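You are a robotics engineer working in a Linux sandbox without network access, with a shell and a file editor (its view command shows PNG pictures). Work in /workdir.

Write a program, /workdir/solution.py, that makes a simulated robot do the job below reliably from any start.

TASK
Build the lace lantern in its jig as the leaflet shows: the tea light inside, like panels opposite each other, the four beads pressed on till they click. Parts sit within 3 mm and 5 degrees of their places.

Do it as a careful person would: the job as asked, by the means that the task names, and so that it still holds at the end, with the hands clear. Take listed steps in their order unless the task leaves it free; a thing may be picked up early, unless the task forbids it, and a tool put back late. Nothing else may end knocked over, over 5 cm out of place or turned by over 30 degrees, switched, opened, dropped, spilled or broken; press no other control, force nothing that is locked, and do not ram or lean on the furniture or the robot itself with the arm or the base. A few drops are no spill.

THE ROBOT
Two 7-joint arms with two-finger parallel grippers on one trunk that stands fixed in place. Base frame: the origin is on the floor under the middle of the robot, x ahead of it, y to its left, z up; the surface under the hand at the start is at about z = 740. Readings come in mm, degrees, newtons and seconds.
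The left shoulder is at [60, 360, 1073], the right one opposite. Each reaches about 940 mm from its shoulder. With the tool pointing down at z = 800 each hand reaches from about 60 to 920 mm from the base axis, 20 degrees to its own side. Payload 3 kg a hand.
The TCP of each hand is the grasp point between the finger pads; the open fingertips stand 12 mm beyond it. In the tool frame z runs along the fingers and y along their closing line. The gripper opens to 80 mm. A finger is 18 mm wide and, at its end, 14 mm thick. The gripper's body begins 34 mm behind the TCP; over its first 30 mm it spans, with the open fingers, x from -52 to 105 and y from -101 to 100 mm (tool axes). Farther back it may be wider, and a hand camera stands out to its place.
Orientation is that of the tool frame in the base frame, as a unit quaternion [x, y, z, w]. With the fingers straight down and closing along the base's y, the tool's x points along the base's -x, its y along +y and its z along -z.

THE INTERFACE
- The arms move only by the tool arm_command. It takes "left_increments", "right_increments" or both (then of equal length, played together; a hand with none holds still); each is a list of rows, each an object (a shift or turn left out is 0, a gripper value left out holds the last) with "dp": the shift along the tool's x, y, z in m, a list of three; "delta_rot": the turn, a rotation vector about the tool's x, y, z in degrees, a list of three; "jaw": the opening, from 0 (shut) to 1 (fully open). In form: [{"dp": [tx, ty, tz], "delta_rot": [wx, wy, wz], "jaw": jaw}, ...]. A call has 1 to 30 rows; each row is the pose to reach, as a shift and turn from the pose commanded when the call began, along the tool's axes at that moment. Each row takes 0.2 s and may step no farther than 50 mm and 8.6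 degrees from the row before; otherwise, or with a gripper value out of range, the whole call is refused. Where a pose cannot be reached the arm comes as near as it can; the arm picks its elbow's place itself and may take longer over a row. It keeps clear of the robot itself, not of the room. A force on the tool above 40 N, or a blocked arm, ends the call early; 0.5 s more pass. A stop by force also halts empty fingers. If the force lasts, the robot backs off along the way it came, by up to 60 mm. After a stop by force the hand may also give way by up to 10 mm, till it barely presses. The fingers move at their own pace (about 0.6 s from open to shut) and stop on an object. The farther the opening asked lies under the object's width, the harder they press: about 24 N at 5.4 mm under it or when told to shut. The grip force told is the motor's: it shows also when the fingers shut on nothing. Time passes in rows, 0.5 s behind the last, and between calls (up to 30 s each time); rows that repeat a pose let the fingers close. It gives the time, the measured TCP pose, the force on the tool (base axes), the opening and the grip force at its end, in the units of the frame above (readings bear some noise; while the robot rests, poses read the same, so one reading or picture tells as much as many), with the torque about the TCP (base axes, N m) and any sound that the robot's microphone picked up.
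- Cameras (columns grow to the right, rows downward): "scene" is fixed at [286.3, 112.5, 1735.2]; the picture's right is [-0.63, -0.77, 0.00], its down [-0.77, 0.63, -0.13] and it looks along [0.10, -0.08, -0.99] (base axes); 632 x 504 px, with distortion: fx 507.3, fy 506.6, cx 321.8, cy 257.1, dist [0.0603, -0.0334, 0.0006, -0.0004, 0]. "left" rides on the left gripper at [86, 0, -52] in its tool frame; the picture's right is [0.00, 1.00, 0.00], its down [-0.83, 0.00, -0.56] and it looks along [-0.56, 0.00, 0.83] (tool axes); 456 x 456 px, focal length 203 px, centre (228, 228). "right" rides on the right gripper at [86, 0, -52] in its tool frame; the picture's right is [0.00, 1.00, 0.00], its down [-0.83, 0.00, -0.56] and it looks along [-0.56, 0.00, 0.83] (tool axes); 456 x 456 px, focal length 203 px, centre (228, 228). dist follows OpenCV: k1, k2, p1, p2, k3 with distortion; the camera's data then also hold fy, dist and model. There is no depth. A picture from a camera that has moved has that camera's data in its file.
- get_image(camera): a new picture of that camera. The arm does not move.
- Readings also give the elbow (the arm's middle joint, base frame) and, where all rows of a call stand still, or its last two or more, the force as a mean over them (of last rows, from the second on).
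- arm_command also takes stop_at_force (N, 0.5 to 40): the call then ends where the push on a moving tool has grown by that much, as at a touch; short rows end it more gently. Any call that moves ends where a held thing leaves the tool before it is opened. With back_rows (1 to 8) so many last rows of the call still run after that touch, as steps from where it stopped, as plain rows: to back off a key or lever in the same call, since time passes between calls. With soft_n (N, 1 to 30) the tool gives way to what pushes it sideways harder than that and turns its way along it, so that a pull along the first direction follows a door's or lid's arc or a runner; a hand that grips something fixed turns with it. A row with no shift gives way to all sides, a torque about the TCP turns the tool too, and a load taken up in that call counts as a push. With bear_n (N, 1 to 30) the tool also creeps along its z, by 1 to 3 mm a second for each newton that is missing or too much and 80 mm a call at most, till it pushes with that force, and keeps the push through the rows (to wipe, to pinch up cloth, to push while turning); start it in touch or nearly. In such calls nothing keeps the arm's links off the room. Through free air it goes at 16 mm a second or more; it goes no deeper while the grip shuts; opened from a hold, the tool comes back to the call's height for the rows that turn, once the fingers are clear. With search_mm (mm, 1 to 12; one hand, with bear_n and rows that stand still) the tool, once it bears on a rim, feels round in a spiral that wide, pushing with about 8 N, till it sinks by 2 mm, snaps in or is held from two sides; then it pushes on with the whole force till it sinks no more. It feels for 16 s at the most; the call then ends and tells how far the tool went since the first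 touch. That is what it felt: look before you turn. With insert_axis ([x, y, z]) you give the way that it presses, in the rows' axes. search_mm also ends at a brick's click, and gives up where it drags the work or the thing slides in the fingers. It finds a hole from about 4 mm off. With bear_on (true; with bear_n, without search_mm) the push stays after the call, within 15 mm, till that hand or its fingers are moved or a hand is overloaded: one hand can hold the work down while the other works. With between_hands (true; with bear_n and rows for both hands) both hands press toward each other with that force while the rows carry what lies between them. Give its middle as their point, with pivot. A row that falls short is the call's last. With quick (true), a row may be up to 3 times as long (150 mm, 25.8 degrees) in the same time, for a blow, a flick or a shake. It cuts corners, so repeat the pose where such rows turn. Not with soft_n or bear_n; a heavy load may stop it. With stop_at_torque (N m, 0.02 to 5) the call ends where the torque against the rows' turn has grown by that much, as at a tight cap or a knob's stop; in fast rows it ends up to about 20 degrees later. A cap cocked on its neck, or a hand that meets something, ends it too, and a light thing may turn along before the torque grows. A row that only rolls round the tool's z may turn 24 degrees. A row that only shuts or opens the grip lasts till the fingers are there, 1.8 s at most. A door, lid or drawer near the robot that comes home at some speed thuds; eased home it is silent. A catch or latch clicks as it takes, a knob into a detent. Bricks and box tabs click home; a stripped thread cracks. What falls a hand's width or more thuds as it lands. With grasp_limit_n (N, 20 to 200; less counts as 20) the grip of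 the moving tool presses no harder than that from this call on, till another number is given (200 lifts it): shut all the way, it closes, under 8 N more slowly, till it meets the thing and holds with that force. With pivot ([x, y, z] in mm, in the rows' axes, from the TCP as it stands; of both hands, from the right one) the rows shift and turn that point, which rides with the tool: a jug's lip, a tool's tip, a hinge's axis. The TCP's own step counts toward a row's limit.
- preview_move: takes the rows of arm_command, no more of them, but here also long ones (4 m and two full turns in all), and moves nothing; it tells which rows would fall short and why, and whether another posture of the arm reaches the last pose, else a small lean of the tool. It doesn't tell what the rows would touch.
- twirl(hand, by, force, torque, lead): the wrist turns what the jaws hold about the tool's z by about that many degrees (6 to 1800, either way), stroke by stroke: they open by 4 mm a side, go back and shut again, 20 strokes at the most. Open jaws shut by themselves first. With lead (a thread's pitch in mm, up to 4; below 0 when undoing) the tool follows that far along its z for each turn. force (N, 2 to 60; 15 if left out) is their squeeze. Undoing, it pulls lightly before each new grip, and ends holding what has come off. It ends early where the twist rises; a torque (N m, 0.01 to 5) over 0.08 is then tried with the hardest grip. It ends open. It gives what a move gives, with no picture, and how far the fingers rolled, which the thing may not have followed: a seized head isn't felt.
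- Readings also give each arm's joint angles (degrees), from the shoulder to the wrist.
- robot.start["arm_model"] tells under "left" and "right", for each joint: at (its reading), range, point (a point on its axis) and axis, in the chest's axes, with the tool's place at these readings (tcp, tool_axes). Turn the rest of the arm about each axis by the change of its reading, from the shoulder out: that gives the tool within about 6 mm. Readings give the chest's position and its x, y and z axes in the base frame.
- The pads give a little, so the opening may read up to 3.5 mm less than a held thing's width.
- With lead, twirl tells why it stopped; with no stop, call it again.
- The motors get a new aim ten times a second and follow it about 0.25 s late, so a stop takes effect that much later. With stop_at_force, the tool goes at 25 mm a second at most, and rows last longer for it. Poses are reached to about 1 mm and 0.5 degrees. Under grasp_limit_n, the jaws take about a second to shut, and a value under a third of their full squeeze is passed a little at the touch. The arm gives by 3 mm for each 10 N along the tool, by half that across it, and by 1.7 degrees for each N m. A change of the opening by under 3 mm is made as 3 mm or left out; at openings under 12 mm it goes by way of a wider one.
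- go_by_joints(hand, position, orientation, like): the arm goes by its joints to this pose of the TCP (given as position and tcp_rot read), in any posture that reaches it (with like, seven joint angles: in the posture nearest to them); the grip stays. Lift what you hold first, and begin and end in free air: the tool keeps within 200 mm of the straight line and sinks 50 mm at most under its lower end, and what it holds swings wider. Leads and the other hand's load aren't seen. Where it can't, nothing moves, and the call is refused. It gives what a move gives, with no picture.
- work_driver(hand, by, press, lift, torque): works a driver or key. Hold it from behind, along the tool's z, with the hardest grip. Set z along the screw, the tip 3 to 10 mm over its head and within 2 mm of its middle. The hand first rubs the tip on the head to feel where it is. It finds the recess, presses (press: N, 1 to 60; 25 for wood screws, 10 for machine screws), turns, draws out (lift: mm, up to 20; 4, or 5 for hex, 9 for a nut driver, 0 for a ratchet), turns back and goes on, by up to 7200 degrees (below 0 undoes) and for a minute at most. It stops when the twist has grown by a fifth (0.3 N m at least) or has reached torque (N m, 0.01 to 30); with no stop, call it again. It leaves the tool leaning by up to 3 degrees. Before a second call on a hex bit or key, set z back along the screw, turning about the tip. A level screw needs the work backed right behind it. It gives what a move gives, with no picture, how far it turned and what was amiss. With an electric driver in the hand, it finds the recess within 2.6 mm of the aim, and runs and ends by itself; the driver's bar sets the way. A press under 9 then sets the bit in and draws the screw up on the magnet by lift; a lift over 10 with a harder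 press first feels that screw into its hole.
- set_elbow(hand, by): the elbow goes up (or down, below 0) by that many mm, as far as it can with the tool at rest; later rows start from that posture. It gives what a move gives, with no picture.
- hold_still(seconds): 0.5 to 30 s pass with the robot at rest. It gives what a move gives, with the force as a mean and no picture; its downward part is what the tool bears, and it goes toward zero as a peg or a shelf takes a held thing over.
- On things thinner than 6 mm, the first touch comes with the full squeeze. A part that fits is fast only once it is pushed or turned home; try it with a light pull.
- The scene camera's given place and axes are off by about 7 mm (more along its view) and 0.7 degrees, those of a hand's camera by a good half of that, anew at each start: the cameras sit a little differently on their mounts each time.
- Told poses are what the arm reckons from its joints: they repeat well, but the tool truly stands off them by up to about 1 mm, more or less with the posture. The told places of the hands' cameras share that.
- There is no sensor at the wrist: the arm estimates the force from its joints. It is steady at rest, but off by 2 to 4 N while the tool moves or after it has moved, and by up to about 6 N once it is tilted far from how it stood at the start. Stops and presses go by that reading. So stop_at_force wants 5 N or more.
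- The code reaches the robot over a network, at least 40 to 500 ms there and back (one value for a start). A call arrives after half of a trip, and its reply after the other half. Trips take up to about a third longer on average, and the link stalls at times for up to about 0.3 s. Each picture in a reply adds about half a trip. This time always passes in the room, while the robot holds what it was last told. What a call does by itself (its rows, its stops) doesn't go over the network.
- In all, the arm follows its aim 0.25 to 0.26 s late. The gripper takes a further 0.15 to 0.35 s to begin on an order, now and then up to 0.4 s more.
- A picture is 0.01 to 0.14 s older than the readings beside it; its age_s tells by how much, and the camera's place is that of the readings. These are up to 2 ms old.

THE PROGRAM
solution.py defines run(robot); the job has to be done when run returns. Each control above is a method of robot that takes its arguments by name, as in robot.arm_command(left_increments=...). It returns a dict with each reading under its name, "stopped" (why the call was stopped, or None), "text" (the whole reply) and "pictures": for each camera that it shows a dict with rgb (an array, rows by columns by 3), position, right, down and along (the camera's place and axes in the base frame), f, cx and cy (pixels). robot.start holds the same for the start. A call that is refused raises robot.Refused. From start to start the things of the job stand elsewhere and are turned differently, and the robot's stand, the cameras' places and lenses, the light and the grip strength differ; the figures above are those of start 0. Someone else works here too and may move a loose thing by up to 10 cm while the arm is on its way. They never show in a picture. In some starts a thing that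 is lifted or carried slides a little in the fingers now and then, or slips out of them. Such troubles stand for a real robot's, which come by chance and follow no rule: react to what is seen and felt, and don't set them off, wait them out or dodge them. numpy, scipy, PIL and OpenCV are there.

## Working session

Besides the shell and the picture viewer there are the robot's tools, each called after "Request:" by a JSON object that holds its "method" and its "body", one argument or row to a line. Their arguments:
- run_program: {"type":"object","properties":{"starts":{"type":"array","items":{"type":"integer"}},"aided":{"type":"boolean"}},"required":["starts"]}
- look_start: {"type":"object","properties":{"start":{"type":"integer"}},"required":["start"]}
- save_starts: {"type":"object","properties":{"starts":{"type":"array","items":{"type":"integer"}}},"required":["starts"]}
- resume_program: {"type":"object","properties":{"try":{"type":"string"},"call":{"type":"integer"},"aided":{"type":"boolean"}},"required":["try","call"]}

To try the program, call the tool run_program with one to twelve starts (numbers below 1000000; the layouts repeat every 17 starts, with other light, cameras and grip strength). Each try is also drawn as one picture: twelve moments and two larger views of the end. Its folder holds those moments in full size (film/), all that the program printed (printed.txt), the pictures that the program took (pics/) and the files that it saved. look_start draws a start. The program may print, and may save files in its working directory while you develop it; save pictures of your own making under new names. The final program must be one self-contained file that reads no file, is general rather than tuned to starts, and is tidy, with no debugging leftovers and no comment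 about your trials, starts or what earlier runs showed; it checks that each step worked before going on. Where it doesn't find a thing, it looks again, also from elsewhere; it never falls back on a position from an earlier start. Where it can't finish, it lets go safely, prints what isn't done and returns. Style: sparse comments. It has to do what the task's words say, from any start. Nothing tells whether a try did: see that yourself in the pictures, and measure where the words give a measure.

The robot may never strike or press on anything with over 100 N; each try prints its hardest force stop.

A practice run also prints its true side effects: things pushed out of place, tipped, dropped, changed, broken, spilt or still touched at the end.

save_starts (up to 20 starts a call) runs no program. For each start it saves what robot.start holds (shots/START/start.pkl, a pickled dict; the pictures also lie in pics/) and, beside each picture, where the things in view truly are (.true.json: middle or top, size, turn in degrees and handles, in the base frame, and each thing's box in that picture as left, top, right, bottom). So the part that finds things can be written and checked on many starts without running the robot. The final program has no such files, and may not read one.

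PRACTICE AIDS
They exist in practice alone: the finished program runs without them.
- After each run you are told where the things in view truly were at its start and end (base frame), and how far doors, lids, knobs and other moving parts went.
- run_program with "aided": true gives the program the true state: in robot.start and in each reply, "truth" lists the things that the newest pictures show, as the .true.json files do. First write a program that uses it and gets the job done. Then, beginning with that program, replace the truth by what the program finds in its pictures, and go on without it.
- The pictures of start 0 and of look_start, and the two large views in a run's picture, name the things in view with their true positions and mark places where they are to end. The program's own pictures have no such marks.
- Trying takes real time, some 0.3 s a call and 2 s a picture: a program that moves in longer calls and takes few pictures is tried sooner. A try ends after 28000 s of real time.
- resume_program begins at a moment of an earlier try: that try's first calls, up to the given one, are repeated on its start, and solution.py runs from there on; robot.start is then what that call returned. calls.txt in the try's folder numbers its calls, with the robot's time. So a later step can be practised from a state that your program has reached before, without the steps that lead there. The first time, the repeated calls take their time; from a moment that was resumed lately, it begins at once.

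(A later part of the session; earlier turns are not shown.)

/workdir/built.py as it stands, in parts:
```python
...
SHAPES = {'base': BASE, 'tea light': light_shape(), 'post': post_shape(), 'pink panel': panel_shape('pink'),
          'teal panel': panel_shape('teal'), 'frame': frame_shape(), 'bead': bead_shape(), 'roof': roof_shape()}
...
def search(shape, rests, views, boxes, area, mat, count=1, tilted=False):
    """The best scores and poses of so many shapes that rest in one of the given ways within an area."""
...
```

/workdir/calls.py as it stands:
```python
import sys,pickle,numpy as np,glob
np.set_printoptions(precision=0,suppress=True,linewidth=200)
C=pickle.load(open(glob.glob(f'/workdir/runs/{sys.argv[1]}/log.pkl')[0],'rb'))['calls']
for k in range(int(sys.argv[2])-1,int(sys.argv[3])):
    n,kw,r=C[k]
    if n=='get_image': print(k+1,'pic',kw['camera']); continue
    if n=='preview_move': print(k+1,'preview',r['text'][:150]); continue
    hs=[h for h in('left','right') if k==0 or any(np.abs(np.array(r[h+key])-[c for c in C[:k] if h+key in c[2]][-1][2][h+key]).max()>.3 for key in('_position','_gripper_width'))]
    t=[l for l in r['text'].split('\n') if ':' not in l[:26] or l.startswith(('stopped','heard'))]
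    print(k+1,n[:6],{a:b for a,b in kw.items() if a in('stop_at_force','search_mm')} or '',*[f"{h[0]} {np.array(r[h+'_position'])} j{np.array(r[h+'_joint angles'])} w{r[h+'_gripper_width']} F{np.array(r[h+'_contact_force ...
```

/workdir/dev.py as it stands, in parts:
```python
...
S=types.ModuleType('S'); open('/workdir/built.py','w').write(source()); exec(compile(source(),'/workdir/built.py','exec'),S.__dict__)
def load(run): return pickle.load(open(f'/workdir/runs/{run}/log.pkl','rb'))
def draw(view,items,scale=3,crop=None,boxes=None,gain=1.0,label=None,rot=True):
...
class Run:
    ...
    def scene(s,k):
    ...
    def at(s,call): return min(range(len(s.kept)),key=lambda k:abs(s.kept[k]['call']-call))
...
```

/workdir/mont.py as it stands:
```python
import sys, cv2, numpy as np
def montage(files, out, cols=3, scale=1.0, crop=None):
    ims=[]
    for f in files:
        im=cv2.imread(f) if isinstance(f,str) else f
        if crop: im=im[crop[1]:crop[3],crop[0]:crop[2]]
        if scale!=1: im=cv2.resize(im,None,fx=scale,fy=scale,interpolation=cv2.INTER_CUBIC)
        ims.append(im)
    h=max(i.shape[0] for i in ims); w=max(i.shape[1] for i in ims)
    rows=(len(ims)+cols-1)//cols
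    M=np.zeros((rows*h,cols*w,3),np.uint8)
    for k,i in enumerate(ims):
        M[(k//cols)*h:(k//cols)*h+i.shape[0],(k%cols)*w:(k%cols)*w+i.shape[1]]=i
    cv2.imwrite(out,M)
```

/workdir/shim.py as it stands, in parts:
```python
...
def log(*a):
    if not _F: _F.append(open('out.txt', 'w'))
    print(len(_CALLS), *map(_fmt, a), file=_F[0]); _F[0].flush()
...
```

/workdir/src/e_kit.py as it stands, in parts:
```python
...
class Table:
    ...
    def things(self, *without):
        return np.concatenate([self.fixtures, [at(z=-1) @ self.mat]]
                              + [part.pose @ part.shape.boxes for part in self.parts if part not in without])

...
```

```bash
cd /workdir && python3 - <<'EOF'
import pickle,glob,re
for d in sorted(glob.glob('runs/019*')):
    C=pickle.load(open(d+'/log.pkl','rb'))['calls']; last=None
    for k,(n,kw,r) in enumerate(C):
        m=re.search(r'hardest press.*',r['text'])
        if m and m.group(0)!=last: print(d,k+1,n,m.group(0)); last=m.group(0)
EOF
grep -n -E "SETBACK|STOPPED|HEARD|plan|spot|open|placed|hover" runs/019_start7/out.txt | sed -n 12,200p | cut -d: -f2- | cut -c1-190
```

```text
runs/019_start1 547 arm_command hardest press of base, trunk or arm so far: 56 N
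runs/019_start1 548 arm_command hardest press of base, trunk or arm so far: 71 N
runs/019_start7 336 arm_command hardest press of base, trunk or arm so far: 101 N
70 plan post left 1.89 34 [ 59.74 189.63 47.67] grip [ 0. 0. 86.] lean [0.25 0.03]
76 hover 0.50 0.57 [-0.47 0.72 0.01 -0. 0.23 2.88] nearby [0.38, [-48.62 16.23 -0. ]]
99 placed 0.60
99 plan post left 2.09 34 [ 59.79 129.62 47.8 ] grip [ 0. 0. 86.] lean [0.34 0.03]
101 SETBACK post the arm fell short
102 plan post left 2.09 34 [ -0.25 189.44 47.88] grip [ 0. 0. 86.] lean [0.31 0.03]
107 hover 0.52 0.61 [-0.52 0.54 -0.04 -0.27 0.32 0.72] nearby [0.38, [-0.64 16.44 0.01]]
132 placed 0.60
132 plan post left 2.14 34 [ 59.79 129.62 47.8 ] grip [ 0. 0. 86.] lean [0.34 0.03]
138 hover 0.48 0.64 [-0.94 0.65 -0.03 -0.23 -0.04 1.21] nearby [0.40, [17.35 1.28 -0.02]]
144 STOPPED left stopped (left hand): the held thing left the tool; the commanded pose is now the measured one [ 55.96 104.33 158.9 ]
144 SETBACK post it slipped out of the fingers
153 spot post [0.41, [ 48.27 97.97 7.43 72.1 67.18 -70.77]]
161 spot post [0.41, [ 48.45 98.06 8. 72.31 66.96 -70.48]]
161 plan post left 2.55 34 [ -0.33 129.65 47.81] grip [-1.04 0. 85.91] lean [10.17 10. ]
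164 hover 0.48 0.55 [ 0.06 0.21 -0.03 -0.23 0.24 0.82] nearby [0.31, [ -1.69 -19.71 0.01]]
177 SETBACK post the arm fell short
185 STOPPED left stopped in row 3 (left hand): it sank and bears again, or is held from two sides; the commanded pose is now th [ -0.85 128.59 78.3 ]
196 spot post
204 spot post
212 spot post [0.27, [-39.05 -23.14 16.62 0.49 0.02 -22.2 ]] [0.12, [ 44.27 89.71 27.81 52.18 -12.42 1.74]]
221 spot post
230 spot post [0.26, [ 27.64 -36.36 12.62 -4.8 -2.39 68.46]] [0.23, [-55.27 -32.27 13.89 -0.03 -0.6 57.95]]
239 spot post
247 spot post
256 spot post [0.27, [ -0.94 147.53 11.46 0.42 0.1 -9.7 ]]
264 spot post
272 spot post [0.20, [-16.43 143.92 -4.01 -0.1 -0.13 75.38]] [0.17, [-15.46 146.06 14.34 -4.34 0.14 81.96]]
280 spot post
288 spot post [0.15, [-18.89 128.45 -3.97 -0.2 0.04 51.04]]
297 spot post [0.07, [ 82.57 -123.71 10.18 68.03 69.75 -67.46]]
305 spot post [0.17, [-247.24 -151.06 -26.26 56.73 72.95 -80.73]]
311 spot post [0.18, [-247.88 -233.26 -29.24 -65.58 70.32 75.65]]
319 spot post [0.04, [ 87.98 -197.81 11.43 -70.63 68.21 68.4 ]]
327 spot post [0.18, [-245.52 -361.65 -19.16 -63.27 78.33 78.02]]
336 STOPPED right stopped in row 4 (right hand): the arm was blocked (forearm on something outside); the commanded pose is now t [-245.02 -286.02 277.08]
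336 spot post [0.17, [-258.43 -216.02 4.83 67.1 71.4 -66.83]]
336 into the open post [45.67 46.63 7.8 ] 10.13
336 plan post left 10.13 34 [45.67 46.63 7.8 ] grip [-6. -0. 60.] lean [1.33 0.03]
340 hover 0.41 0.64 [-0.91 -1.63 -0.04 0.28 0.04 0.31] nearby [0.64, [-1.19 -1.57 0.22]]
344 SETBACK post there is no clear way
361 spot post [0.42, [ 47.53 97.78 7.72 71.78 67.43 -71.03]]
369 spot post [0.35, [ -0.44 130.66 5.9 0.04 -0.29 1.23]]
377 spot post [0.32, [ -0.85 130.36 4.99 -0.18 0.02 1.31]]
377 plan post left 2.66 34 [ -0.83 130.52 56.49] grip [ 0. -1.04 85.91] lean [ 9.82 10. ]
380 hover 0.32 0.42 [ 0.49 0.79 -0.01 0.13 -0.05 0.33] nearby [0.45, [ 0.02 6.37 -0.02]]
393 SETBACK post the arm fell short
411 spot post
419 spot post
427 spot post [0.27, [-39.76 -26.33 14.17 -0.25 0.07 -26.32]] [0.11, [ 40.78 92.48 26.81 53.39 -10.64 4.3 ]]
436 spot post
445 spot post [0.27, [ 27.66 -35.9 9.7 -4.06 -2.32 69.19]] [0.24, [-16.22 127.55 -4.03 0.14 0.5 91.72]]
454 spot post
463 spot post
471 spot post [0.25, [ -0.09 148.11 11.21 1.03 -0.93 82.71]]
479 spot post [0.09, [ -7.66 113.16 -4.01 0.33 0.34 3.16]]
487 spot post [0.19, [-15.19 145.07 -4.04 -0.17 -0.3 0.4 ]] [0.18, [-14.99 145.9 13.74 0.56 0.02 3.85]]
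495 spot post
503 spot post
512 spot post [0.06, [ 83.37 -123.35 8.81 68.66 69.61 -67.92]]
520 spot post [0.16, [ 22.27 -51.8 16.91 -1.92 -10.44 -5.63]] [0.16, [-245.57 -158.2 -19.77 61.71 77.42 -79.26]]
528 spot post [0.09, [-38.81 -60.33 12.24 0.65 -0.31 32.41]]
534 spot post [0.18, [-248.16 -237.8 -29.86 -65.71 70.9 75.69]]
542 spot post [0.04, [ 91.97 -100.45 7.25 72.91 70.03 -70.08]]
550 spot post [0.18, [-245.5 -370.96 -19.02 -66.4 81.5 76.87]]
559 STOPPED right stopped in row 4 (right hand): the arm was blocked (forearm on something outside); the commanded pose is now t [-246.31 -292.72 277.98]
559 spot post [0.18, [-254.12 -316.74 16.53 -81.42 83.91 64.62]]
559 into the open post [44.84 46.35 7.68] 10.13
559 plan post left 10.13 34 [44.84 46.35 7.68] grip [-6. 0. 60.] lean [0.59 0.03]
560 STOPPED right stopped (right hand): the arm was blocked (forearm on something outside); the commanded pose is now the measur [-245.81 -292.72 279.08]
560 SETBACK post the arm was stopped on its way
561 STOPPED right stopped (right hand): the arm was blocked (forearm on something outside); the commanded pose is now the measur [-245.91 -293.22 278.98]
567 spot post [0.18, [-270.01 -424.98 -14.4 -61.09 66.24 67.33]] [0.17, [-244.58 -418.28 15.3 -82.96 85.92 61.1 ]]
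568 STOPPED right stopped (right hand): the arm was blocked; the commanded pose is now the measured one [-240.61 -531.21 228.88]
570 spot post [0.28, [-238.03 -284.91 -11.52 0.37 26.4 -42.76]]
570 plan post right 6.30 34 [-217.35 -293.5 34.85] grip [ 2.05 -0. 85.64] lean [44.99 20. ]
573 hover 0.28 0.01 [-1.97 -4.43 -0. -0.02 -0.02 -6.76] nearby [0.50, [-16.71 6.51 0.02]]
573 SETBACK post it is no longer where it was
583 spot post [0.18, [-246.67 -405.35 -24.86 -66.62 73.33 73.41]] [0.17, [-246.44 -275.14 -20.29 53.79 57.64 -78.2 ]]
593 spot post [0.18, [-251.93 -275.43 -19.69 69.13 69.02 -69. ]]
597 spot post [0.15, [-280.6 -197.37 -19.94 56.73 57.55 -77.95]]
605 spot post [0.11, [-230.27 -331.77 39.71 -100.7 93.68 56.57]]
613 spot post [0.16, [-245.5 -157.7 -19.25 62.61 78.27 -78.82]]
619 spot post [0.18, [-249.58 -245.17 -27.3 -64.25 71.04 74.26]]
627 spot post
635 spot post [0.07, [ 84.28 -123.16 7.73 73.02 67.44 -64.66]]
644 spot post [0.32, [ -0.73 128.87 5.82 0.16 0.06 85.28]]
652 spot post [0.32, [ -1.71 129.3 6.75 0.48 0.38 81.98]]
652 plan post left 2.98 34 [ -1.22 129.21 58.25] grip [ 1.04 -0. 85.91] lean [ 9.99 10. ]
655 hover 0.32 0.43 [ 0.67 1.82 -0.03 -0.22 -0.33 1.23] nearby [0.43, [ 1.12 3.55 -0.02]]
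680 SETBACK post the arm fell short
698 spot post
706 spot post [0.31, [ -4.73 23.44 14.18 -73.18 73.09 63.66]]
714 spot post [0.34, [ -5.24 24.61 15.79 -74.24 76.61 61.02]]
714 plan post left 11.85 34 [-2.12 75.33 7.41] grip [-8.66 0. 85. ] lean [39.4 60. ]
717 hover 0.34 0.27 [-1.32 -1.46 0.02 0.04 -0.1 1.36] nearby [0.24, [ 4.3 134.37 -0.03]]
722 SETBACK post a move was refused: it found no way there; nothing moved
737 spot post [0.33, [ -5.81 23.67 14.4 -71.89 74.05 63.01]]
737 plan post left 11.92 34 [-2.9 74.81 9.11] grip [-5.64 0. 82.05] lean [25.95 70. ]
740 hover 0.33 0.31 [ 0.22 1.25 0.07 0.13 -0. -0.35] nearby [0.30, [-0.06 1.38 -0.06]]
745 SETBACK post a move was refused: it found no way there; nothing moved
760 spot post [0.33, [ -5.25 25.08 15.62 -73.16 76.25 60.78]]
760 plan post left 14.95 34 [-1.46 75.87 7.97] grip [-9.4 0. 82.02] lean [48.57 50. ]
763 hover 0.33 0.23 [-1.21 -2.03 0.04 -0.05 -0.06 0.83] nearby [0.25, [ 10.14 157.61 -0.01]]
768 SETBACK post a move was refused: it found no way there; nothing moved
```

View /workdir/runs/019_start7/film.png

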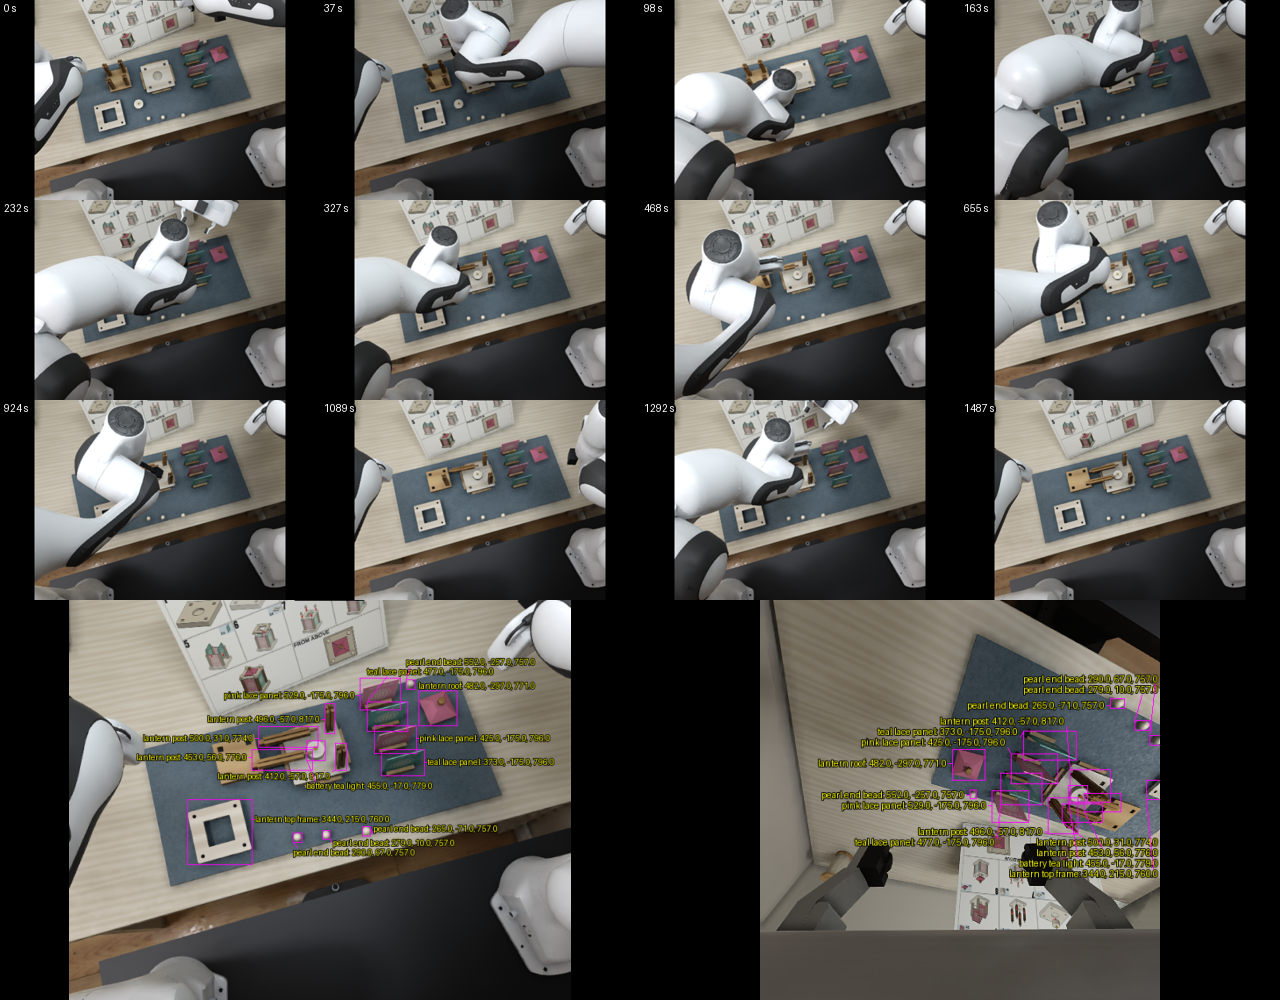

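```bash
cd /workdir && python3 calls.py 019_start7 332 337 150; python3 calls.py 019_start7 173 179 260;  python3 calls.py 019_start7 390 393 260; python3 calls.py 019_start7 678 680 260; python3 calls.py 019_start1 543 550 220; python3 - <<'EOF'
import pickle,glob,re,numpy as np
r=pickle.load(open('shots/0/start.pkl','rb')); print(r['arm_model']['right'])
for d in sorted(glob.glob('runs/019*')):
    C=pickle.load(open(d+'/log.pkl','rb'))['calls']
    E=np.array([[k+1,r['left_elbow'][1],r['right_elbow'][1],r['left_joint angles'][3],r['right_joint angles'][3]] for k,(n,kw,r) in enumerate(C) if 'left_elbow' in r])
    print(d,'L',E[E[:,1].argmax(),:2],'R',E[E[:,2].argmin(),[0,2]],E[:,3:].max(0))
EOF
```

```text
332 arm_co  r [ 239. -324. 1001.] j[ -4. -62.  14. 174.  12.  83.  -2.] w79.9 F[-1.  0. -0.] right joints allow a turn about the tool's z of: [110.0, -210.0]
333 pic right
334 arm_co  r [ 238. -324. 1101.] j[ -5. -64.  10. 160.   9.  99.  -2.] w79.9 F[-1. -0. -2.] right joints allow a turn about the tool's z of: [170.0, -270.0]
335 go_by_  r [ 208. -296. 1101.] j[ 39. -74.   0. 165. -11.  99. -52.] w79.9 F[ 1. -1.  1.] 
336 arm_co  l [ 417.  315. 1088.] j[  7. -35.   0. 150.   0.  65. -13.] w79.7 F[-1. -2. -1.] r [ 209. -300. 1043.] j[ 49. -78.  -9. 174. -19.  95. -41.] w79.9 F[ 1. -0.  1.] right hand out of reach, approached as far as the arm can: row 4 (row 4: the arm would meet the robot's body; short by 12.0 mm and 0.0 degrees) right 
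337 go_by_  r [ 414. -345. 1086.] j[  3. -36.  -0. 150.   0.  65. -17.] w79.9 F[ 0.  1. -1.] hardest press of base, trunk or arm so far: 101 N
173 preview every row is in reach
174 pic left
175 pic right
176 arm_co  l [500.  27. 880.] j[ 35.  20.   1. 120.   8.  48.  30.] w15.7 F[-2.  1. 14.] left joints allow a turn about the tool's z of: [280.0, -120.0]
177 arm_co  l [500.  26. 877.] j[ 35.  20.   1. 120.   8.  47.  31.] w15.7 F[-2.  2. 22.] left joints allow a turn about the tool's z of: [280.0, -120.0]
178 arm_co  l [496.  27. 883.] j[ 35.  20.   1. 121.   8.  48.  31.] w15.7 F[-2. -1. -2.] left joints allow a turn about the tool's z of: [280.0, -90.0]
179 arm_co  l [499.  27. 893.] j[ 35.  19.   1. 120.   7.  49.  31.] w15.7 F[-1. -1. -2.] left joints allow a turn about the tool's z of: [280.0, -90.0]
390 pic left
391 pic right
392 arm_co  l [498.  27. 888.] j[  34.   14.    3.  134.  -14.   24. -130.] w15.8 F[-1. -0. 14.] r [ 584. -126.  950.] j[  10.   22.    2.  110.   46.   73. -133.] w79.9 F[-2. -1.  0.] left joints allow a turn about the tool's z of: [110.0, -300.0] hardest press of base, trunk or arm so far: 101 N
393 arm_co  l [498.  27. 888.] j[  34.   14.    3.  133.  -14.   24. -130.] w15.7 F[ 1.  0. 27.] left joints allow a turn about the tool's z of: [110.0, -300.0] hardest press of base, trunk or arm so far: 101 N
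678 pic right
679 arm_co  l [496.  27. 874.] j[ 37.  16.   0. 133. -14.  24.  50.] w15.8 F[-2.  2. 14.] left joints allow a turn about the tool's z of: [290.0, -120.0] hardest press of base, trunk or arm so far: 101 N
680 arm_co  l [495.  26. 874.] j[ 38.  16.  -0. 133. -15.  24.  50.] w15.8 F[-2.  4. 25.] left joints allow a turn about the tool's z of: [290.0, -120.0] hardest press of base, trunk or arm so far: 101 N
543 arm_co  l [ 464.  315. 1086.] j[  7. -26.  -1. 142.  -0.  63. -14.] w79.5 F[1. 1. 1.] r [ 634. -125. 1034.] j[   9.   24.    1.   95.   44.   84. -125.] w80.0 F[-1.  2. -0.] left joints allow a turn about the tool's z of: [250.0, -180.0]
544 arm_co  r [ 634. -125. 1100.] j[   8.   21.    1.   91.   43.   90. -120.] w80.0 F[-1.  2. -1.] right joints allow a turn about the tool's z of: [240.0, -90.0]
545 go_by_  r [ 304. -259. 1100.] j[  27.  -64.   -1.  166.   -6.   70. -152.] w80.0 F[-2.  2.  1.] 
546 arm_co  r [ 304. -259. 1100.] j[  27.  -64.   -1.  166.   -6.   70. -152.] w34.2 F[-2.  2.  1.] right joints allow a turn about the tool's z of: [330.0, -110.0]
547 arm_co  l [ 465.  316. 1085.] j[  7. -25.  -0. 142.  -0.  63. -13.] w79.5 F[2. 2. 1.] r [ 303. -261. 1021.] j[  51.  -68.  -30.  174.  -36.   67. -129.] w34.2 F[-2.  1.  0.] right joints allow a turn about the tool's z of: [240.0, -100.0] the right forearm leant on something, up to 94 N hardest press of base, trunk or arm so far: 56 N stopped in row 5 (right hand): the arm was blocked (forea
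548 arm_co  l [ 464.  315. 1086.] j[  7. -26.  -0. 142.  -0.  63. -13.] w79.5 F[ 3. -0.  2.] r [ 302. -262. 1035.] j[  50.  -68.  -27.  173.  -34.   69. -130.] w34.2 F[-2.  1. -1.] right joints allow a turn about the tool's z of: [260.0, -100.0] the right forearm leant on something, up to 72 N hardest press of base, trunk or arm so far: 71 N stopped in row 3 (right hand): the arm was blocked (forea
549 go_by_  l [ 464.  314. 1086.] j[  7. -25.  -0. 142.  -0.  63. -13.] w79.5 F[-1.  1.  1.] r [ 304. -259.  801.] j[ 28.   2.  -6. 167.  14.  31.   7.] w34.2 F[-1.  1.  1.] the right forearm leant on something, up to 19 N hardest press of base, trunk or arm so far: 71 N
550 pic right
{'at': [13.36, 3.78, 5.21, 121.57, -0.42, 54.71, 18.77], 'range': [[-164.0, 164.0], [-99.0, 99.0], [-164.0, 164.0], [6.0, 174.0], [-164.0, 164.0], [-33.0, 179.0], [-209.0, 119.0]], 'point': [[60.0, -360.0, 0.0], [60.0, -360.0, 0.0], [80.3, -355.2, 315.3], [158.3, -329.0, 309.9], [500.2, -213.2, 155.1], [500.2, -213.2, 155.1], [583.5, -184.9, 48.0]], 'axis': [[0.0, 0.0, 1.0], [-0.231, 0.973, 0.0], [0.0642, 0.0152, 0.9978], [-0.3182, 0.948, 0.006], [0.7723, 0.2629, -0.5784], [-0.3222, 0.9467, 0.0], [-0.0007, -0.0002, -1.0]], 'slides': [False, False, False, False, False, False, False], 'tcp': [583.4, -184.9, -52.0], 'tool_axes': [[-1.0, -0.0005, 0.0007], [-0.0005, 1.0, -0.0002], [-0.0007, -0.0002, -1.0]]}
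runs/019_start1 L [254.  532.8] R [ 547. -594.] [166.6 174. ]
runs/019_start10 L [234. 458.] R [  98. -478.] [167.  173.8]
runs/019_start15 L [534.  455.2] R [1982. -436.] [169.9 155.4]
runs/019_start2 L [265.  506.1] R [ 621.  -359.9] [168.9 151.3]
runs/019_start3 L [ 18. 377.] R [ 363. -372.] [156.3 163.3]
runs/019_start4 L [234.  436.1] R [ 115. -416.] [165.  162.8]
runs/019_start5 L [275.  538.9] R [ 100.  -656.1] [166.9 173.8]
runs/019_start6 L [991. 535.] R [ 608.  -476.2] [173.6 168.1]
runs/019_start7 L [ 18.  428.1] R [ 559. -596.] [167.9 174. ]
runs/019_start8 L [ 19.  454.9] R [ 341.  -499.1] [171.4 170.5]
```

```bash
cd /workdir && python3 - <<'EOF'
import pickle,glob,re,numpy as np
np.set_printoptions(precision=1,suppress=True,linewidth=200)
rows=[]
for d in sorted(glob.glob('runs/019*')):
    C=pickle.load(open(d+'/log.pkl','rb'))['calls']; last=None
    for k,(n,kw,r) in enumerate(C):
        if n=='go_by_joints' and last:
            h=kw['hand']; q0=np.array(last[h+'_joint angles']); q1=np.array(r[h+'_joint angles'])
            rows.append((np.abs(q1-kw['like']).max(),np.abs(q1-q0).max(),r['time_s']-last['time_s'],np.linalg.norm(np.array(r[h+'_position'])-kw['position']),d[9:],k+1,C[k-1][0],q0,q1,np.array(kw['like'])))
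        if 'left_joint angles' in r: last=r
A=np.array([r[:4] for r in rows]); print(len(A),np.percentile(A[:,0],[50,90,99,100]),np.percentile(A[:,3],[50,90,99,100]))
for r in sorted(rows,key=lambda r:-r[0])[:12]: print(np.array(r[:4]),*r[4:6],r[7].round(),r[8].round(),r[9].round())
ex=A[:,2]-.85-A[:,1]/43
for lo in range(0,330,30):
    m=(A[:,1]>=lo)&(A[:,1]<lo+30)&np.array([r[6]!='get_image' for r in rows])
    if m.any(): print(lo,m.sum(),np.percentile(ex[m],[0,10,50,90]))
print([r['text'][:600] for n,kw,r in C if n=='go_by_joints'][3])
EOF
python3 - <<'EOF'
import pstats
pstats.Stats('/workdir/runs/019_start8/prof.out').sort_stats('cumtime').print_stats(45)
EOF
```

```text
1931 [ 1.7  6.5 14.3 92.8] [  0.5   0.8   1.2 213.1]
[92.8  0.1  0.9 93.8] start7 561 [ 49. -80. -11. 174. -21.  97. -41.] [ 49. -80. -11. 174. -21.  97. -41.] [ -1. -57.  -0. 168.   8.  75.  52.]
[57.9 23.6  1.6 64.1] start7 144 [ 31.   7.  -2. 134.   0.  40.  29.] [ 30.   8.   1. 132.  -0.  40.   5.] [ 37.  12.  -0. 127.  -0.  41. -53.]
[ 46.7   0.2   7.2 213.1] start7 560 [ 49. -80. -11. 174. -21.  97. -41.] [ 49. -80. -11. 174. -21.  97. -41.] [  2. -36.  -0. 150.   0.  65. -17.]
[ 27.4  44.5   7.6 109.8] start7 568 [ -16.  -22.   -2.  160.   16.   62. -152.] [ -60.  -38.   -1.  164.   13.   76. -155.] [ -87.  -47.   -0.  165.   11.   85. -156.]
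[20.1 76.5  2.6  0.3] start7 41 [ 42.   1.  16. 166.  16.   3. -23.] [  40.   -0.   20.  163.   36.   16. -100.] [ 60.  -0.  -0. 163.  35.  16. -99.]
[ 17.2 244.    6.6   0.5] start15 766 [  37.    9.   -2.  155.  124.    6. -136.] [ 38.  -1. -17. 164. -34.  18. 108.] [ 21.  -1.   0. 164. -34.  17. 109.]
[ 16.8 103.1   3.4   0.7] start7 39 [ 44.   0.   3. 163. -38.  11.  80.] [ 42.   1.  16. 166.  16.   3. -23.] [ 59.   1.   0. 166.  19.   3. -25.]
[16.7 63.7  2.4  0.5] start15 769 [ 38.  -1. -17. 164. -34.  18. 108.] [ 35.   1. -16. 166. -31.   4.  45.] [ 19.   1.  -0. 166. -34.   4.  47.]
[ 15.6 248.3   6.7   0.4] start15 690 [  39.    9.   -4.  155.  129.    6. -139.] [ 37.  -1. -16. 164. -34.  17. 109.] [ 21.  -1.   0. 164. -35.  17. 109.]
[15.5 61.7  2.4  0.7] start15 693 [ 37.  -1. -15. 164. -35.  18. 110.] [ 34.   1. -15. 166. -35.   4.  48.] [ 19.   1.  -0. 166. -36.   4.  49.]
[15.5 70.   3.   0.9] start5 949 [ 20.   5.   9. 117.   7.  72.  25.] [ 24.   1.  16. 122. -13.  67. -45.] [ 39.   1.  -0. 122. -13.  67. -45.]
[ 15.5 149.8   5.    0.4] start5 951 [ 24.   1.  16. 122. -13.  67. -45.] [ 25.   0.  16. 136. -14.  46. 105.] [ 40.   0.  -0. 136. -14.  45. 105.]
0 206 [-0.1 -0.1  0.2  1. ]
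30 182 [-0.1 -0.1  0.2  0.5]
60 144 [-0.1 -0.1  0.2  0.4]
90 160 [-0.1 -0.   0.2  0.5]
120 73 [-0.1 -0.   0.2  0.5]
150 33 [-0.1 -0.1 -0.   0.3]
180 6 [0.  0.1 0.2 0.3]
210 1 [0. 0. 0. 0.]
240 25 [-0.   0.   0.1  0.2]
270 8 [0.  0.  0.1 0.2]
time_s: 12.2
left_position: [485.5, 259.6, 996.3]
left_tcp_rot: [-0.004, 0.985, -0.003, -0.174]
left_contact_force: [0.8, -1.6, 2.9]
left_wrist_torque: [0.17, -0.04, -0.12]
left_gripper_width: 79.9
left_grasp_force: 0.1
left_joint angles: [10.1, -2.3, 1.4, 130.3, 4.6, 71.6, 9.8]
left_elbow: [128.1, 346.0, 1392.0]
right_position: [418.4, -300.9, 1085.9]
right_tcp_rot: [-0.176, 0.984, -0.001, 0.001]
right_contact_force: [1.7, 1.2, 0.8]
right_wrist_torque: [0.08, 0.0, -0.09]
right_gripper_width: 79.9
right_grasp_force: 0.1
right_joint angles: [9.3, -33.9, 0.1, 149.1, -0.1, 64.7, -10.9]
right_elbo
Sat Dec 26 05:12:36 2026    /workdir/runs/019_start8/prof.out

         8898710 function calls (8827822 primitive calls) in 877.784 seconds

   Ordered by: cumulative time
   List reduced from 553 to 45 due to restriction <45>

   ncalls  tottime  percall  cumtime  percall filename:lineno(function)
        1    0.000    0.000  877.785  877.785 solution.py:1539(run)
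        1    0.000    0.000  877.752  877.752 solution.py:1526(build)
       26    0.003    0.000  877.752   33.760 solution.py:1506(persist)
       16    0.003    0.000  595.902   37.244 solution.py:1459(fit_part)
      532    0.040    0.000  532.983    1.002 solution.py:1561(call)
     3281  527.747    0.161  527.747    0.161 {built-in method select.select}
      384    0.010    0.000  443.028    1.154 solution.py:732(command)
       15    0.012    0.001  333.426   22.228 solution.py:1433(set_in)
      290    0.013    0.000  310.110    1.069 solution.py:746(play)
      131    0.008    0.000  213.465    1.630 solution.py:1141(move)
       57    0.001    0.000  174.598    3.063 solution.py:1158(travel)
        1    0.000    0.000  164.033  164.033 solution.py:1230(prepare)
       44    0.049    0.001  135.344    3.076 solution.py:1023(best_plan)
       94    0.011    0.000  133.723    1.423 solution.py:765(swing)
       15    0.002    0.000  132.860    8.857 solution.py:1404(insert)
      151    0.004    0.000  130.597    0.865 solution.py:755(go)
       17    0.010    0.001  129.488    7.617 solution.py:1293(take)
     2231   54.306    0.024  129.129    0.058 solution.py:91(clearance)
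        1    0.001    0.001  127.546  127.546 solution.py:930(survey)
      141    1.541    0.011  126.988    0.901 solution.py:1003(cramp)
       10    0.003    0.000  115.284   11.528 solution.py:1371(clear_the_way)
13618/8626   27.669    0.002  105.793    0.012 solution.py:369(outline_evidence)
       30    0.115    0.004  104.190    3.473 solution.py:565(search)
       15    0.001    0.000   99.848    6.657 solution.py:911(spot)
       59    0.005    0.000   98.066    1.662 solution.py:774(shifts)
      132    0.001    0.000   89.890    0.681 solution.py:1027(<genexpr>)
      133    0.020    0.000   87.222    0.656 solution.py:1121(look)
       16    0.000    0.000   85.317    5.332 solution.py:1326(carry)
       25    0.002    0.000   66.872    2.675 solution.py:781(lower)
        6    0.000    0.000   64.970   10.828 solution.py:1046(hemmed_in)
       18    0.000    0.000   64.968    3.609 solution.py:1051(<genexpr>)
1113/1083    0.002    0.000   64.922    0.060 {built-in method builtins.min}
       46    0.001    0.000   64.920    1.411 solution.py:1466(<genexpr>)
      171    0.084    0.000   62.503    0.366 solution.py:523(refine)
       45    0.002    0.000   60.104    1.336 solution.py:1284(lantern_views)
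       30    0.002    0.000   59.930    1.998 solution.py:1385(measure)
   331992   59.598    0.000   59.598    0.000 {method 'reduce' of 'numpy.ufunc' objects}
4856/4638    1.479    0.000   56.704    0.012 {built-in method builtins.sum}
     1138    0.506    0.000   51.759    0.045 solution.py:420(support)
      679    0.020    0.000   51.345    0.076 solution.py:402(outline_score)
     4305    0.058    0.000   51.179    0.012 solution.py:406(<genexpr>)
        5    0.001    0.000   47.919    9.584 solution.py:1188(tour)
```

```bash
cd /workdir && grep -v -E "no clear way|plan roof left|into the open (roof|bead \[-10.79)|check|watch|==|held" runs/019_start5/out.txt | sed -n '12,400p' | grep -v -E "plan (post|pink|teal)|grip [0-9]|height|placed" | cut -c1-170 | tail -n 88
```

```text
619 SETBACK bead the hand cannot get at it
628 spot bead [0.16, [ 189.17 -254.1 -17.88 -44.77 81.69 44.78]]
636 spot bead [0.21, [ 191.01 -259.46 -17.82 6.97 89.81 -6.96]]
636 into the open bead [ 194.41 -245.89 -17.88] None
636 SETBACK bead the hand cannot get at it
645 spot bead [0.09, [ 180.23 -229.06 -17.84 -38.04 84.07 38.03]]
653 spot bead [0.10, [ 185.32 -270.52 -17.89 98.89 43.98 -98.88]]
661 spot bead [0.18, [ 189.32 -249.14 -3.71 11.17 97.06 -11.93]] [0.13, [ 244.21 -365.06 107.2 82.75 66.04 -95.68]]
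671 spot bead [0.24, [ 190.88 -246.91 -4.64 17.4 98.66 -12.25]]
679 spot bead [0.15, [ 232.56 -374.2 106.65 -9.06 84.89 8.51]] [0.15, [ -37.85 -380.49 105.99 -61.93 77.51 68.63]]
687 spot bead [0.08, [ 257.78 -366.45 112.17 -73.49 77.47 56.09]]
695 spot bead [0.18, [ -57.15 -398.06 99.84 -35.93 61.18 43.92]] [0.13, [ 221.93 -378.71 109.98 -79.87 70.35 71.13]]
703 spot bead [0.08, [ -71.19 -379.61 -17.87 -74.3 65.9 74.3 ]]
711 spot bead [0.21, [ -65.61 -218.15 113.74 3.42 87.18 0.82]] [0.18, [-12.93 30.93 6.84 -6.45 94.86 -3.04]]
719 spot bead
726 spot bead [0.31, [ -6.31 18.46 7.03 -83.86 51.29 91.32]]
726 into the open bead [ 199.99 -249.94 -6.32] None
726 SETBACK bead the hand cannot get at it
736 spot bead [0.13, [ 181.13 -285.68 -17.86 -67.27 70.53 67.28]]
743 spot bead
749 spot bead [0.43, [-52.23 52.56 -1.5 -3.47 3.88 1.08]] [0.40, [ 98.54 145.63 -18. -0.01 -0.02 0. ]]
760 spot bead [0.07, [-44.61 64. 116.33 16.14 94.55 -26.35]]
768 spot bead [0.59, [ 99.18 145.75 -17.82 0.04 -0.05 0. ]]
777 spot bead [0.16, [ 98.13 145.45 -0.52 -2.6 3.86 -0.29]] [0.10, [192.4 -4.63 102.34 -73.52 56.06 80.96]]
787 spot bead [0.21, [ 98.6 147.47 -0.79 -2.5 -9.5 -0.02]]
787 plan bead left 3.20 34 [ 96.99 147.9 8.81] grip [-0.38 -1.43 16.37] lean [14.02 10. ]
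790 hover 0.21 0.57 [ 2.99 9.72 -0.04 0. 0.02 -3.8 ] nearby [0.71, [ 0.12 7.19 -0.02]]
794 SETBACK bead the fingers did not get it
807 spot bead [0.07, [118.87 172.94 -17.9 72.95 66.84 -72.95]]
815 spot bead [0.30, [ 44.58 62.43 1.66 31.11 82.83 -34.02]] [0.16, [-29.67 49.47 112.4 -97.25 35.33 109.22]]
821 spot bead [0.17, [ 43.8 77.15 109.96 2.44 82.11 19.44]]
821 plan bead left 3.60 34 [ 99.17 145.74 -8.07] grip [ 1.43 0.38 16.37] lean [ 9.94 10. ]
826 hover 0.59 0.70 [ 0.1 0.34 0.01 0.01 0.02 -0. ] nearby [0.71, [0.09 0.34 0.01]]
845 HEARD [heard: snap]
845 pressed -0.24 True
850 into the open bead [ 53.29 78.84 111.38] 11.11
850 plan bead right 11.11 34 [ 53.29 78.84 111.38] grip [-1.95 0.52 20.4 ] lean [41.67 40. ]
855 hover 0.17 0.06 [-1.78 3.21 0.07 -0. 0.02 -4.37] nearby [0.25, [-24.54 -29.17 0. ]]
855 SETBACK bead it is no longer where it was
865 spot bead [0.18, [ 71.5 -44.69 6.23 -116.1 21.78 134.95]] [0.17, [187.23 179.39 97.38 8.27 21.94 -1.18]]
870 spot bead [0.20, [ 33.42 -21.2 114.02 -56.96 75.12 86.54]]
870 into the open bead [ 33.19 -11.54 115.22] 10.33
870 plan bead right 10.33 34 [ 33.19 -11.54 115.22] grip [-4.43 2.56 19.15] lean [25.96 50. ]
871 into the open bead [ 33.19 -11.54 115.22] 13.33
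871 plan bead right 13.33 34 [ 33.19 -11.54 115.22] grip [-4.43 2.56 19.15] lean [25.96 50. ]
871 into the open bead [ 33.19 -11.54 115.22] 14.64
871 plan bead left 14.64 34 [ 33.19 -11.54 115.22] grip [-7.11 1.91 15.25] lean [22.99 50.38]
875 hover 0.20 0.23 [ -2.23 0.3 0.04 -0.04 0. -23.08] nearby [0.25, [ 2.63 17.64 0.01]]
879 SETBACK bead the fingers did not get it
890 spot bead
894 spot bead [0.29, [ 31.22 9.59 11.53 70.83 75.9 -71.06]] [0.27, [ -1.82 21.24 121.54 83.83 80.57 -44.96]]
900 spot bead [0.20, [ 11.02 14.35 110.5 -123.86 4.8 113.85]]
900 into the open bead [ 1.47 16.18 109.79] 3.89
900 plan bead right 3.89 34 [ 1.47 16.18 109.79] grip [-8.37 -0. 6.52] lean [ 8.58 10. ]
903 hover 0.20 -0.03 [ 0.13 3.1 -0.03 -0.01 -0.01 -3.36] nearby [0.33, [-22.05 -59.76 0.03]]
903 SETBACK bead it is no longer where it was
909 spot bead [0.24, [-17.32 15.87 110.6 85.84 63.11 -57.4 ]] [0.21, [117.97 150.56 -17.87 77.33 63.71 -77.33]]
917 spot bead [0.09, [-38.12 -30.18 114.49 -58.61 65.7 70.71]]
929 spot bead [0.09, [109.63 150.93 -9.9 64.29 72.31 -64.33]]
937 spot bead [0.32, [ -6.49 -21.83 1.76 39.05 5.59 -0.16]] [0.18, [220.78 237.55 105.93 71.75 64.32 -76.16]]
944 spot bead [0.31, [ 30.45 -31.05 4.47 -105.69 1.83 141.58]]
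944 into the open bead [ 21.13 -30.55 7.24] None
944 SETBACK bead the hand cannot get at it
950 spot bead
956 spot bead [0.35, [ 54.7 -52.93 0.2 -2.31 -35.68 -1. ]] [0.26, [ -12.89 -10.72 6.81 109.53 46.77 -113.34]]
964 spot bead [0.15, [ 50.27 -71.68 112.34 69.07 56.13 -70.45]]
968 spot bead [0.25, [ -0.36 -18.88 111.3 -19.84 -15.32 -0.84]]
968 plan bead right 3.97 34 [ -2.86 -15.6 120.13] grip [ 0. -0. 13.5] lean [25.06 0.03]
971 hover 0.25 -0.01 [ 0.53 0.27 -0.01 -0. 0.03 -2.21] nearby [0.23, [28.2 52.2 0.02]]
971 SETBACK bead it is no longer where it was
976 spot bead [0.31, [-1.88 27.5 11.15 8.83 89.1 -3.47]] [0.27, [ 2.08 -35.6 12.61 -77.5 71.22 66.75]]
983 spot bead [0.20, [ 35.3 5.12 110.86 -75.02 51.08 72.48]]
983 into the open bead [ 33.49 14.62 112.04] 4.33
983 plan bead right 4.33 34 [ 33.49 14.62 112.04] grip [-9.15 -0. 5.04] lean [11.03 10. ]
987 hover 0.20 0.14 [ 2.7 -3.79 0.01 0.02 0. -4.24] nearby [0.30, [-28.47 -2.09 0.01]]
987 SETBACK bead it is no longer where it was
993 spot bead [0.23, [170.97 58.91 97.67 1.71 -13.13 0.24]] [0.22, [ 27.22 -5.83 8.97 -71.76 74.81 64.29]]
1001 spot bead [0.15, [176.95 73.64 2.28 -99.08 65.43 74.6 ]]
1001 into the open bead [173.39 82.32 -0.33] None
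1001 SETBACK bead the hand cannot get at it
1009 spot bead [0.10, [157.02 114.07 -17.9 63.66 72.7 -63.65]]
1017 spot bead [0.19, [ 23.45 -17.21 -0.87 -14.47 9.84 -0.46]] [0.15, [ -14.93 16.41 6.4 112.23 5.23 -134.75]]
1022 spot bead [0.30, [ -1.59 4.55 103.46 -42.74 50.23 79.46]]
1022 into the open bead [ -0.79 12.96 108.31] 7.42
1022 plan bead right 7.42 27 [ -0.79 12.96 108.31] grip [-9.31 1.94 7.79] lean [16.27 30. ]
1027 hover 0.30 0.11 [-5.51 -6.46 -0.01 0.05 -0. -7.39] nearby [0.26, [-14.79 -9.98 0.01]]
1027 SETBACK bead it is no longer where it was
1030 cpu 509.08 783.48
```

```bash
cd /workdir && for s in 1 2 3 4 5 6 7 8 10 15; do echo "--- $s: carries $(grep -c ' grip [0-9]' runs/019_start$s/out.txt)"; python3 - $s <<'EOF'
import sys,re
L=open(f'runs/019_start{sys.argv[1]}/out.txt').read().split('\n'); n=0; plan=''
for l in L:
    if ' plan ' in l: plan=l.split(' [')[0].split('plan ')[1]+' '+l[l.index('lean'):]
    if re.match(r'\d+ grip ',l): n+=1
    if 'left the tool' in l or 'slipped' in l or 'thud' in l: print('  ',n,plan,'|',l[:12],l[-32:])
    m=re.match(r'(\d+) held ([-\d.]+) (\[.*?\]) ([-\d.]+) (\[.*?\])',l)
    if m and float(m[4])>1.05*float(m[2])+.02: print('  ',n,plan,'| slid',m[1],m[2],m[4],m[5])
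EOF
done
```

```text
--- 1: carries 17
   13 bead right 3.33 34 lean [0.03 0.03] | slid 405 0.12 0.16 [-0.33 0.33 0.65 -0. 11.87 -0. ]
--- 2: carries 19
   12 frame left 1.59 45 lean [0.36 0.03] | 350 STOPPED  measured one [-68.8 229.2 94.52]
   12 frame left 1.59 45 lean [0.36 0.03] | 350 SETBACK  me it slipped out of the fingers
   14 bead left 2.61 34 lean [0.09 0.03] | slid 408 0.08 0.12 [ 3.11 0.73 -0.59 -0.01 -15.3 -0. ]
   16 bead left 2.75 34 lean [0.04 0.03] | slid 473 0.04 0.12 [ 2.17 0.52 -0.8 -0.04 -15.26 -0. ]
--- 3: carries 15
   9 teal panel right 2.24 21 lean [0.87 0.03] | slid 285 0.36 0.51 [ 1.47 -0.57 8.7 -0.23 -0.05 -0.43]
--- 4: carries 7
--- 5: carries 18
   6 pink panel right 1.52 21 lean [0.94 0.03] | slid 248 0.27 0.39 [ 3.2 0.7 9.76 0.2 -3.08 0.01]
   11 bead right 8.67 34 lean [20.11 20. ] | 385 HEARD [h 385 HEARD [heard: thud]
   11 bead right 8.67 34 lean [20.11 20. ] | 385 STOPPED  easured one [-146.4 93.47 83.6 ]
   11 bead right 8.67 34 lean [20.11 20. ] | 385 SETBACK  om it slipped out of the fingers
   13 bead right 1.97 34 lean [0.07 0.03] | 442 HEARD [h 442 HEARD [heard: thud]
   13 bead right 1.97 34 lean [0.07 0.03] | 442 STOPPED  ured one [ 64.25 -237.38 171.11]
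   13 bead right 1.97 34 lean [0.07 0.03] | 442 SETBACK  ad it slipped out of the fingers
--- 6: carries 47
   43 bead right 1.92 34 lean [0.06 0.03] | slid 1146 0.06 0.09 [ 0.38 -0.1 -0.7 0.03 2.8 -0. ]
   44 bead left 3.08 34 lean [0.07 0.03] | slid 1176 0.07 0.11 [-0.52 0.23 0.86 -0.01 7.33 0. ]
   46 bead left 4.71 34 lean [ 9.97 10. ] | slid 1263 0.07 0.24 [ 7.85 0.21 1.98 -0.04 15.63 0.01]
   46 bead left 4.71 34 lean [ 9.97 10. ] | slid 1266 0.03 0.14 [ -0.41 -0.84 -2.26 0.15 -12.66 0. ]
   46 bead left 4.71 34 lean [ 9.97 10. ] | slid 1271 0.14 0.22 [-4.36 0.16 -0.13 0.01 1.27 -0. ]
   46 bead left 4.71 34 lean [ 9.97 10. ] | slid 1274 0.15 0.19 [ 2.15 0.2 -0.5 -0.05 -7.75 -0. ]
--- 7: carries 11
   4 post left 2.14 34 lean [0.34 0.03] | 144 STOPPED  sured one [ 55.96 104.33 158.9 ]
   4 post left 2.14 34 lean [0.34 0.03] | 144 SETBACK  st it slipped out of the fingers
   7 post left 2.66 34 lean [ 9.82 10. ] | slid 391 0.26 0.35 [-2.15 0.17 8.07 0.74 0.14 1.03]
   8 post left 2.98 34 lean [ 9.99 10. ] | slid 666 0.33 0.40 [-0.49 0.68 11.15 -0.03 0.74 -0.56]
   8 post left 2.98 34 lean [ 9.99 10. ] | slid 670 0.37 0.43 [-0.15 0.15 -6.31 -0.15 -0.87 0.9 ]
   8 post left 2.98 34 lean [ 9.99 10. ] | slid 678 0.35 0.40 [ -1.88 -0.22 -10.07 0.29 -0.1 -0.64]
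--- 8: carries 16
   8 teal panel right 2.58 21 lean [0.9 0.03] | slid 254 0.33 0.50 [ 2.51 0.35 7.93 -0.14 -0.33 0.05]
   15 bead right 6.13 34 lean [0.03 0.03] | slid 490 0.03 0.06 [ 3.42 -0.16 -2.08 0.05 -12.19 0.01]
--- 10: carries 6
   4 post left 1.94 34 lean [0.37 0.03] | slid 164 0.28 0.40 [-0.26 -0.88 16.53 -0.43 0.92 -0.5 ]
   6 pink panel right 1.69 21 lean [0.6 0.03] | slid 216 0.34 0.39 [-0.71 -0.66 4.92 -0.93 -0.11 0.34]
--- 15: carries 82
   79 bead right 11.53 34 lean [19.81 50. ] | 2062 STOPPED easured one [-156.04 1.52 52.58]
   79 bead right 11.53 34 lean [19.81 50. ] | 2062 SETBACK ad it slipped out of the fingers
   80 bead left 3.27 34 lean [10.01 10. ] | slid 2097 0.11 0.14 [-0.48 0.53 0. -0.1 -4.22 -0. ]
   80 bead left 3.27 34 lean [10.01 10. ] | slid 2100 0.16 0.20 [-0.45 0.72 -0.64 -0.06 5.8 0. ]
   81 bead right 4.98 34 lean [20. 20.] | slid 2145 0.14 0.17 [ 0.13 0.12 -0.01 -0.01 -5.91 0. ]
```

```bash
cd /workdir && grep -A14 -E "^40[2-5] (watch|held)" runs/019_start1/out.txt | head -42 | cut -c1-150; python3 - <<'EOF'
from dev import *
ims=[]
for run,calls in (('019_start1',[405]),('019_start2',[408,473]),('019_start8',[490]),('019_start6',[1146,1263])):
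    R=Run(run)
    for c in calls:
        e,job,views,part=R.scene(R.at(c))
        for v in views: ims.append(draw(v,[(S.SHAPES[e['name']],e['pose'])],5,300,job.table.things(part),1.2,f"{run} {e['call']} {v.arm.name}"))
montage(ims,'v/a.png',4)
EOF
```

```text
402 watch 3.29 3.29 [150.44 150.39 239.37] [ 15. 25. 1. 94. 40. 90. -129.]
405 held 0.12 [ 0.2 0.27 0.72 -0. 0.01 0. ] 0.16 [-0.33 0.33 0.65 -0. 11.87 -0. ]
408 held 0.21 [-0.06 0.18 -0.21 -0.01 -0.04 -0. ] 0.22 [-0.02 0.23 -0.03 -0.01 -3.33 -0. ]
408 check frame 0.61 [-0.13 0.39 -0.35 -0.08 0.05 0.12]
414 height 8.90
417 held 0.16 [-0.05 0.05 0.01 -0. -0.04 -0. ] 0.14 [ 0.85 0.01 0.29 0.01 -14.81 -0. ]
420 held 0.16 [ 0.16 -0.06 -0.04 0. -0.03 -0. ] 0.18 [ 0.68 -0.07 0.31 0.01 -12.01 -0. ]
420 check frame 0.60 [-0.05 0.37 -0.36 -0.14 0.11 0.03]
423 height 9.20
426 held 0.16 [-0.16 0.08 -0.09 -0. -0.04 0. ] 0.17 [-0.08 0.12 -0.09 -0.01 -0.34 -0. ]
429 held 0.19 [ 0. 0.02 -0.07 -0. -0.04 0. ] 0.21 [ 0.05 0.04 0.06 -0.01 -3.28 0. ]
429 check frame 0.60 [-0. 0.64 -0.16 -0.11 0.09 0.13]
435 height 8.98
438 held 0.15 [-0.19 -0.16 -0.3 0. -0.03 0. ] 0.15 [-0.01 -0.17 -0.45 0. 1.2 -0. ]
441 held 0.17 [ 0.25 0.07 0.44 -0. -0.03 -0. ] 0.19 [ 0.8 0.09 0.8 0. -12.1 -0. ]
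441 check frame 0.60 [ 0.02 0.4 -0.33 -0.09 0.09 0.12]
```

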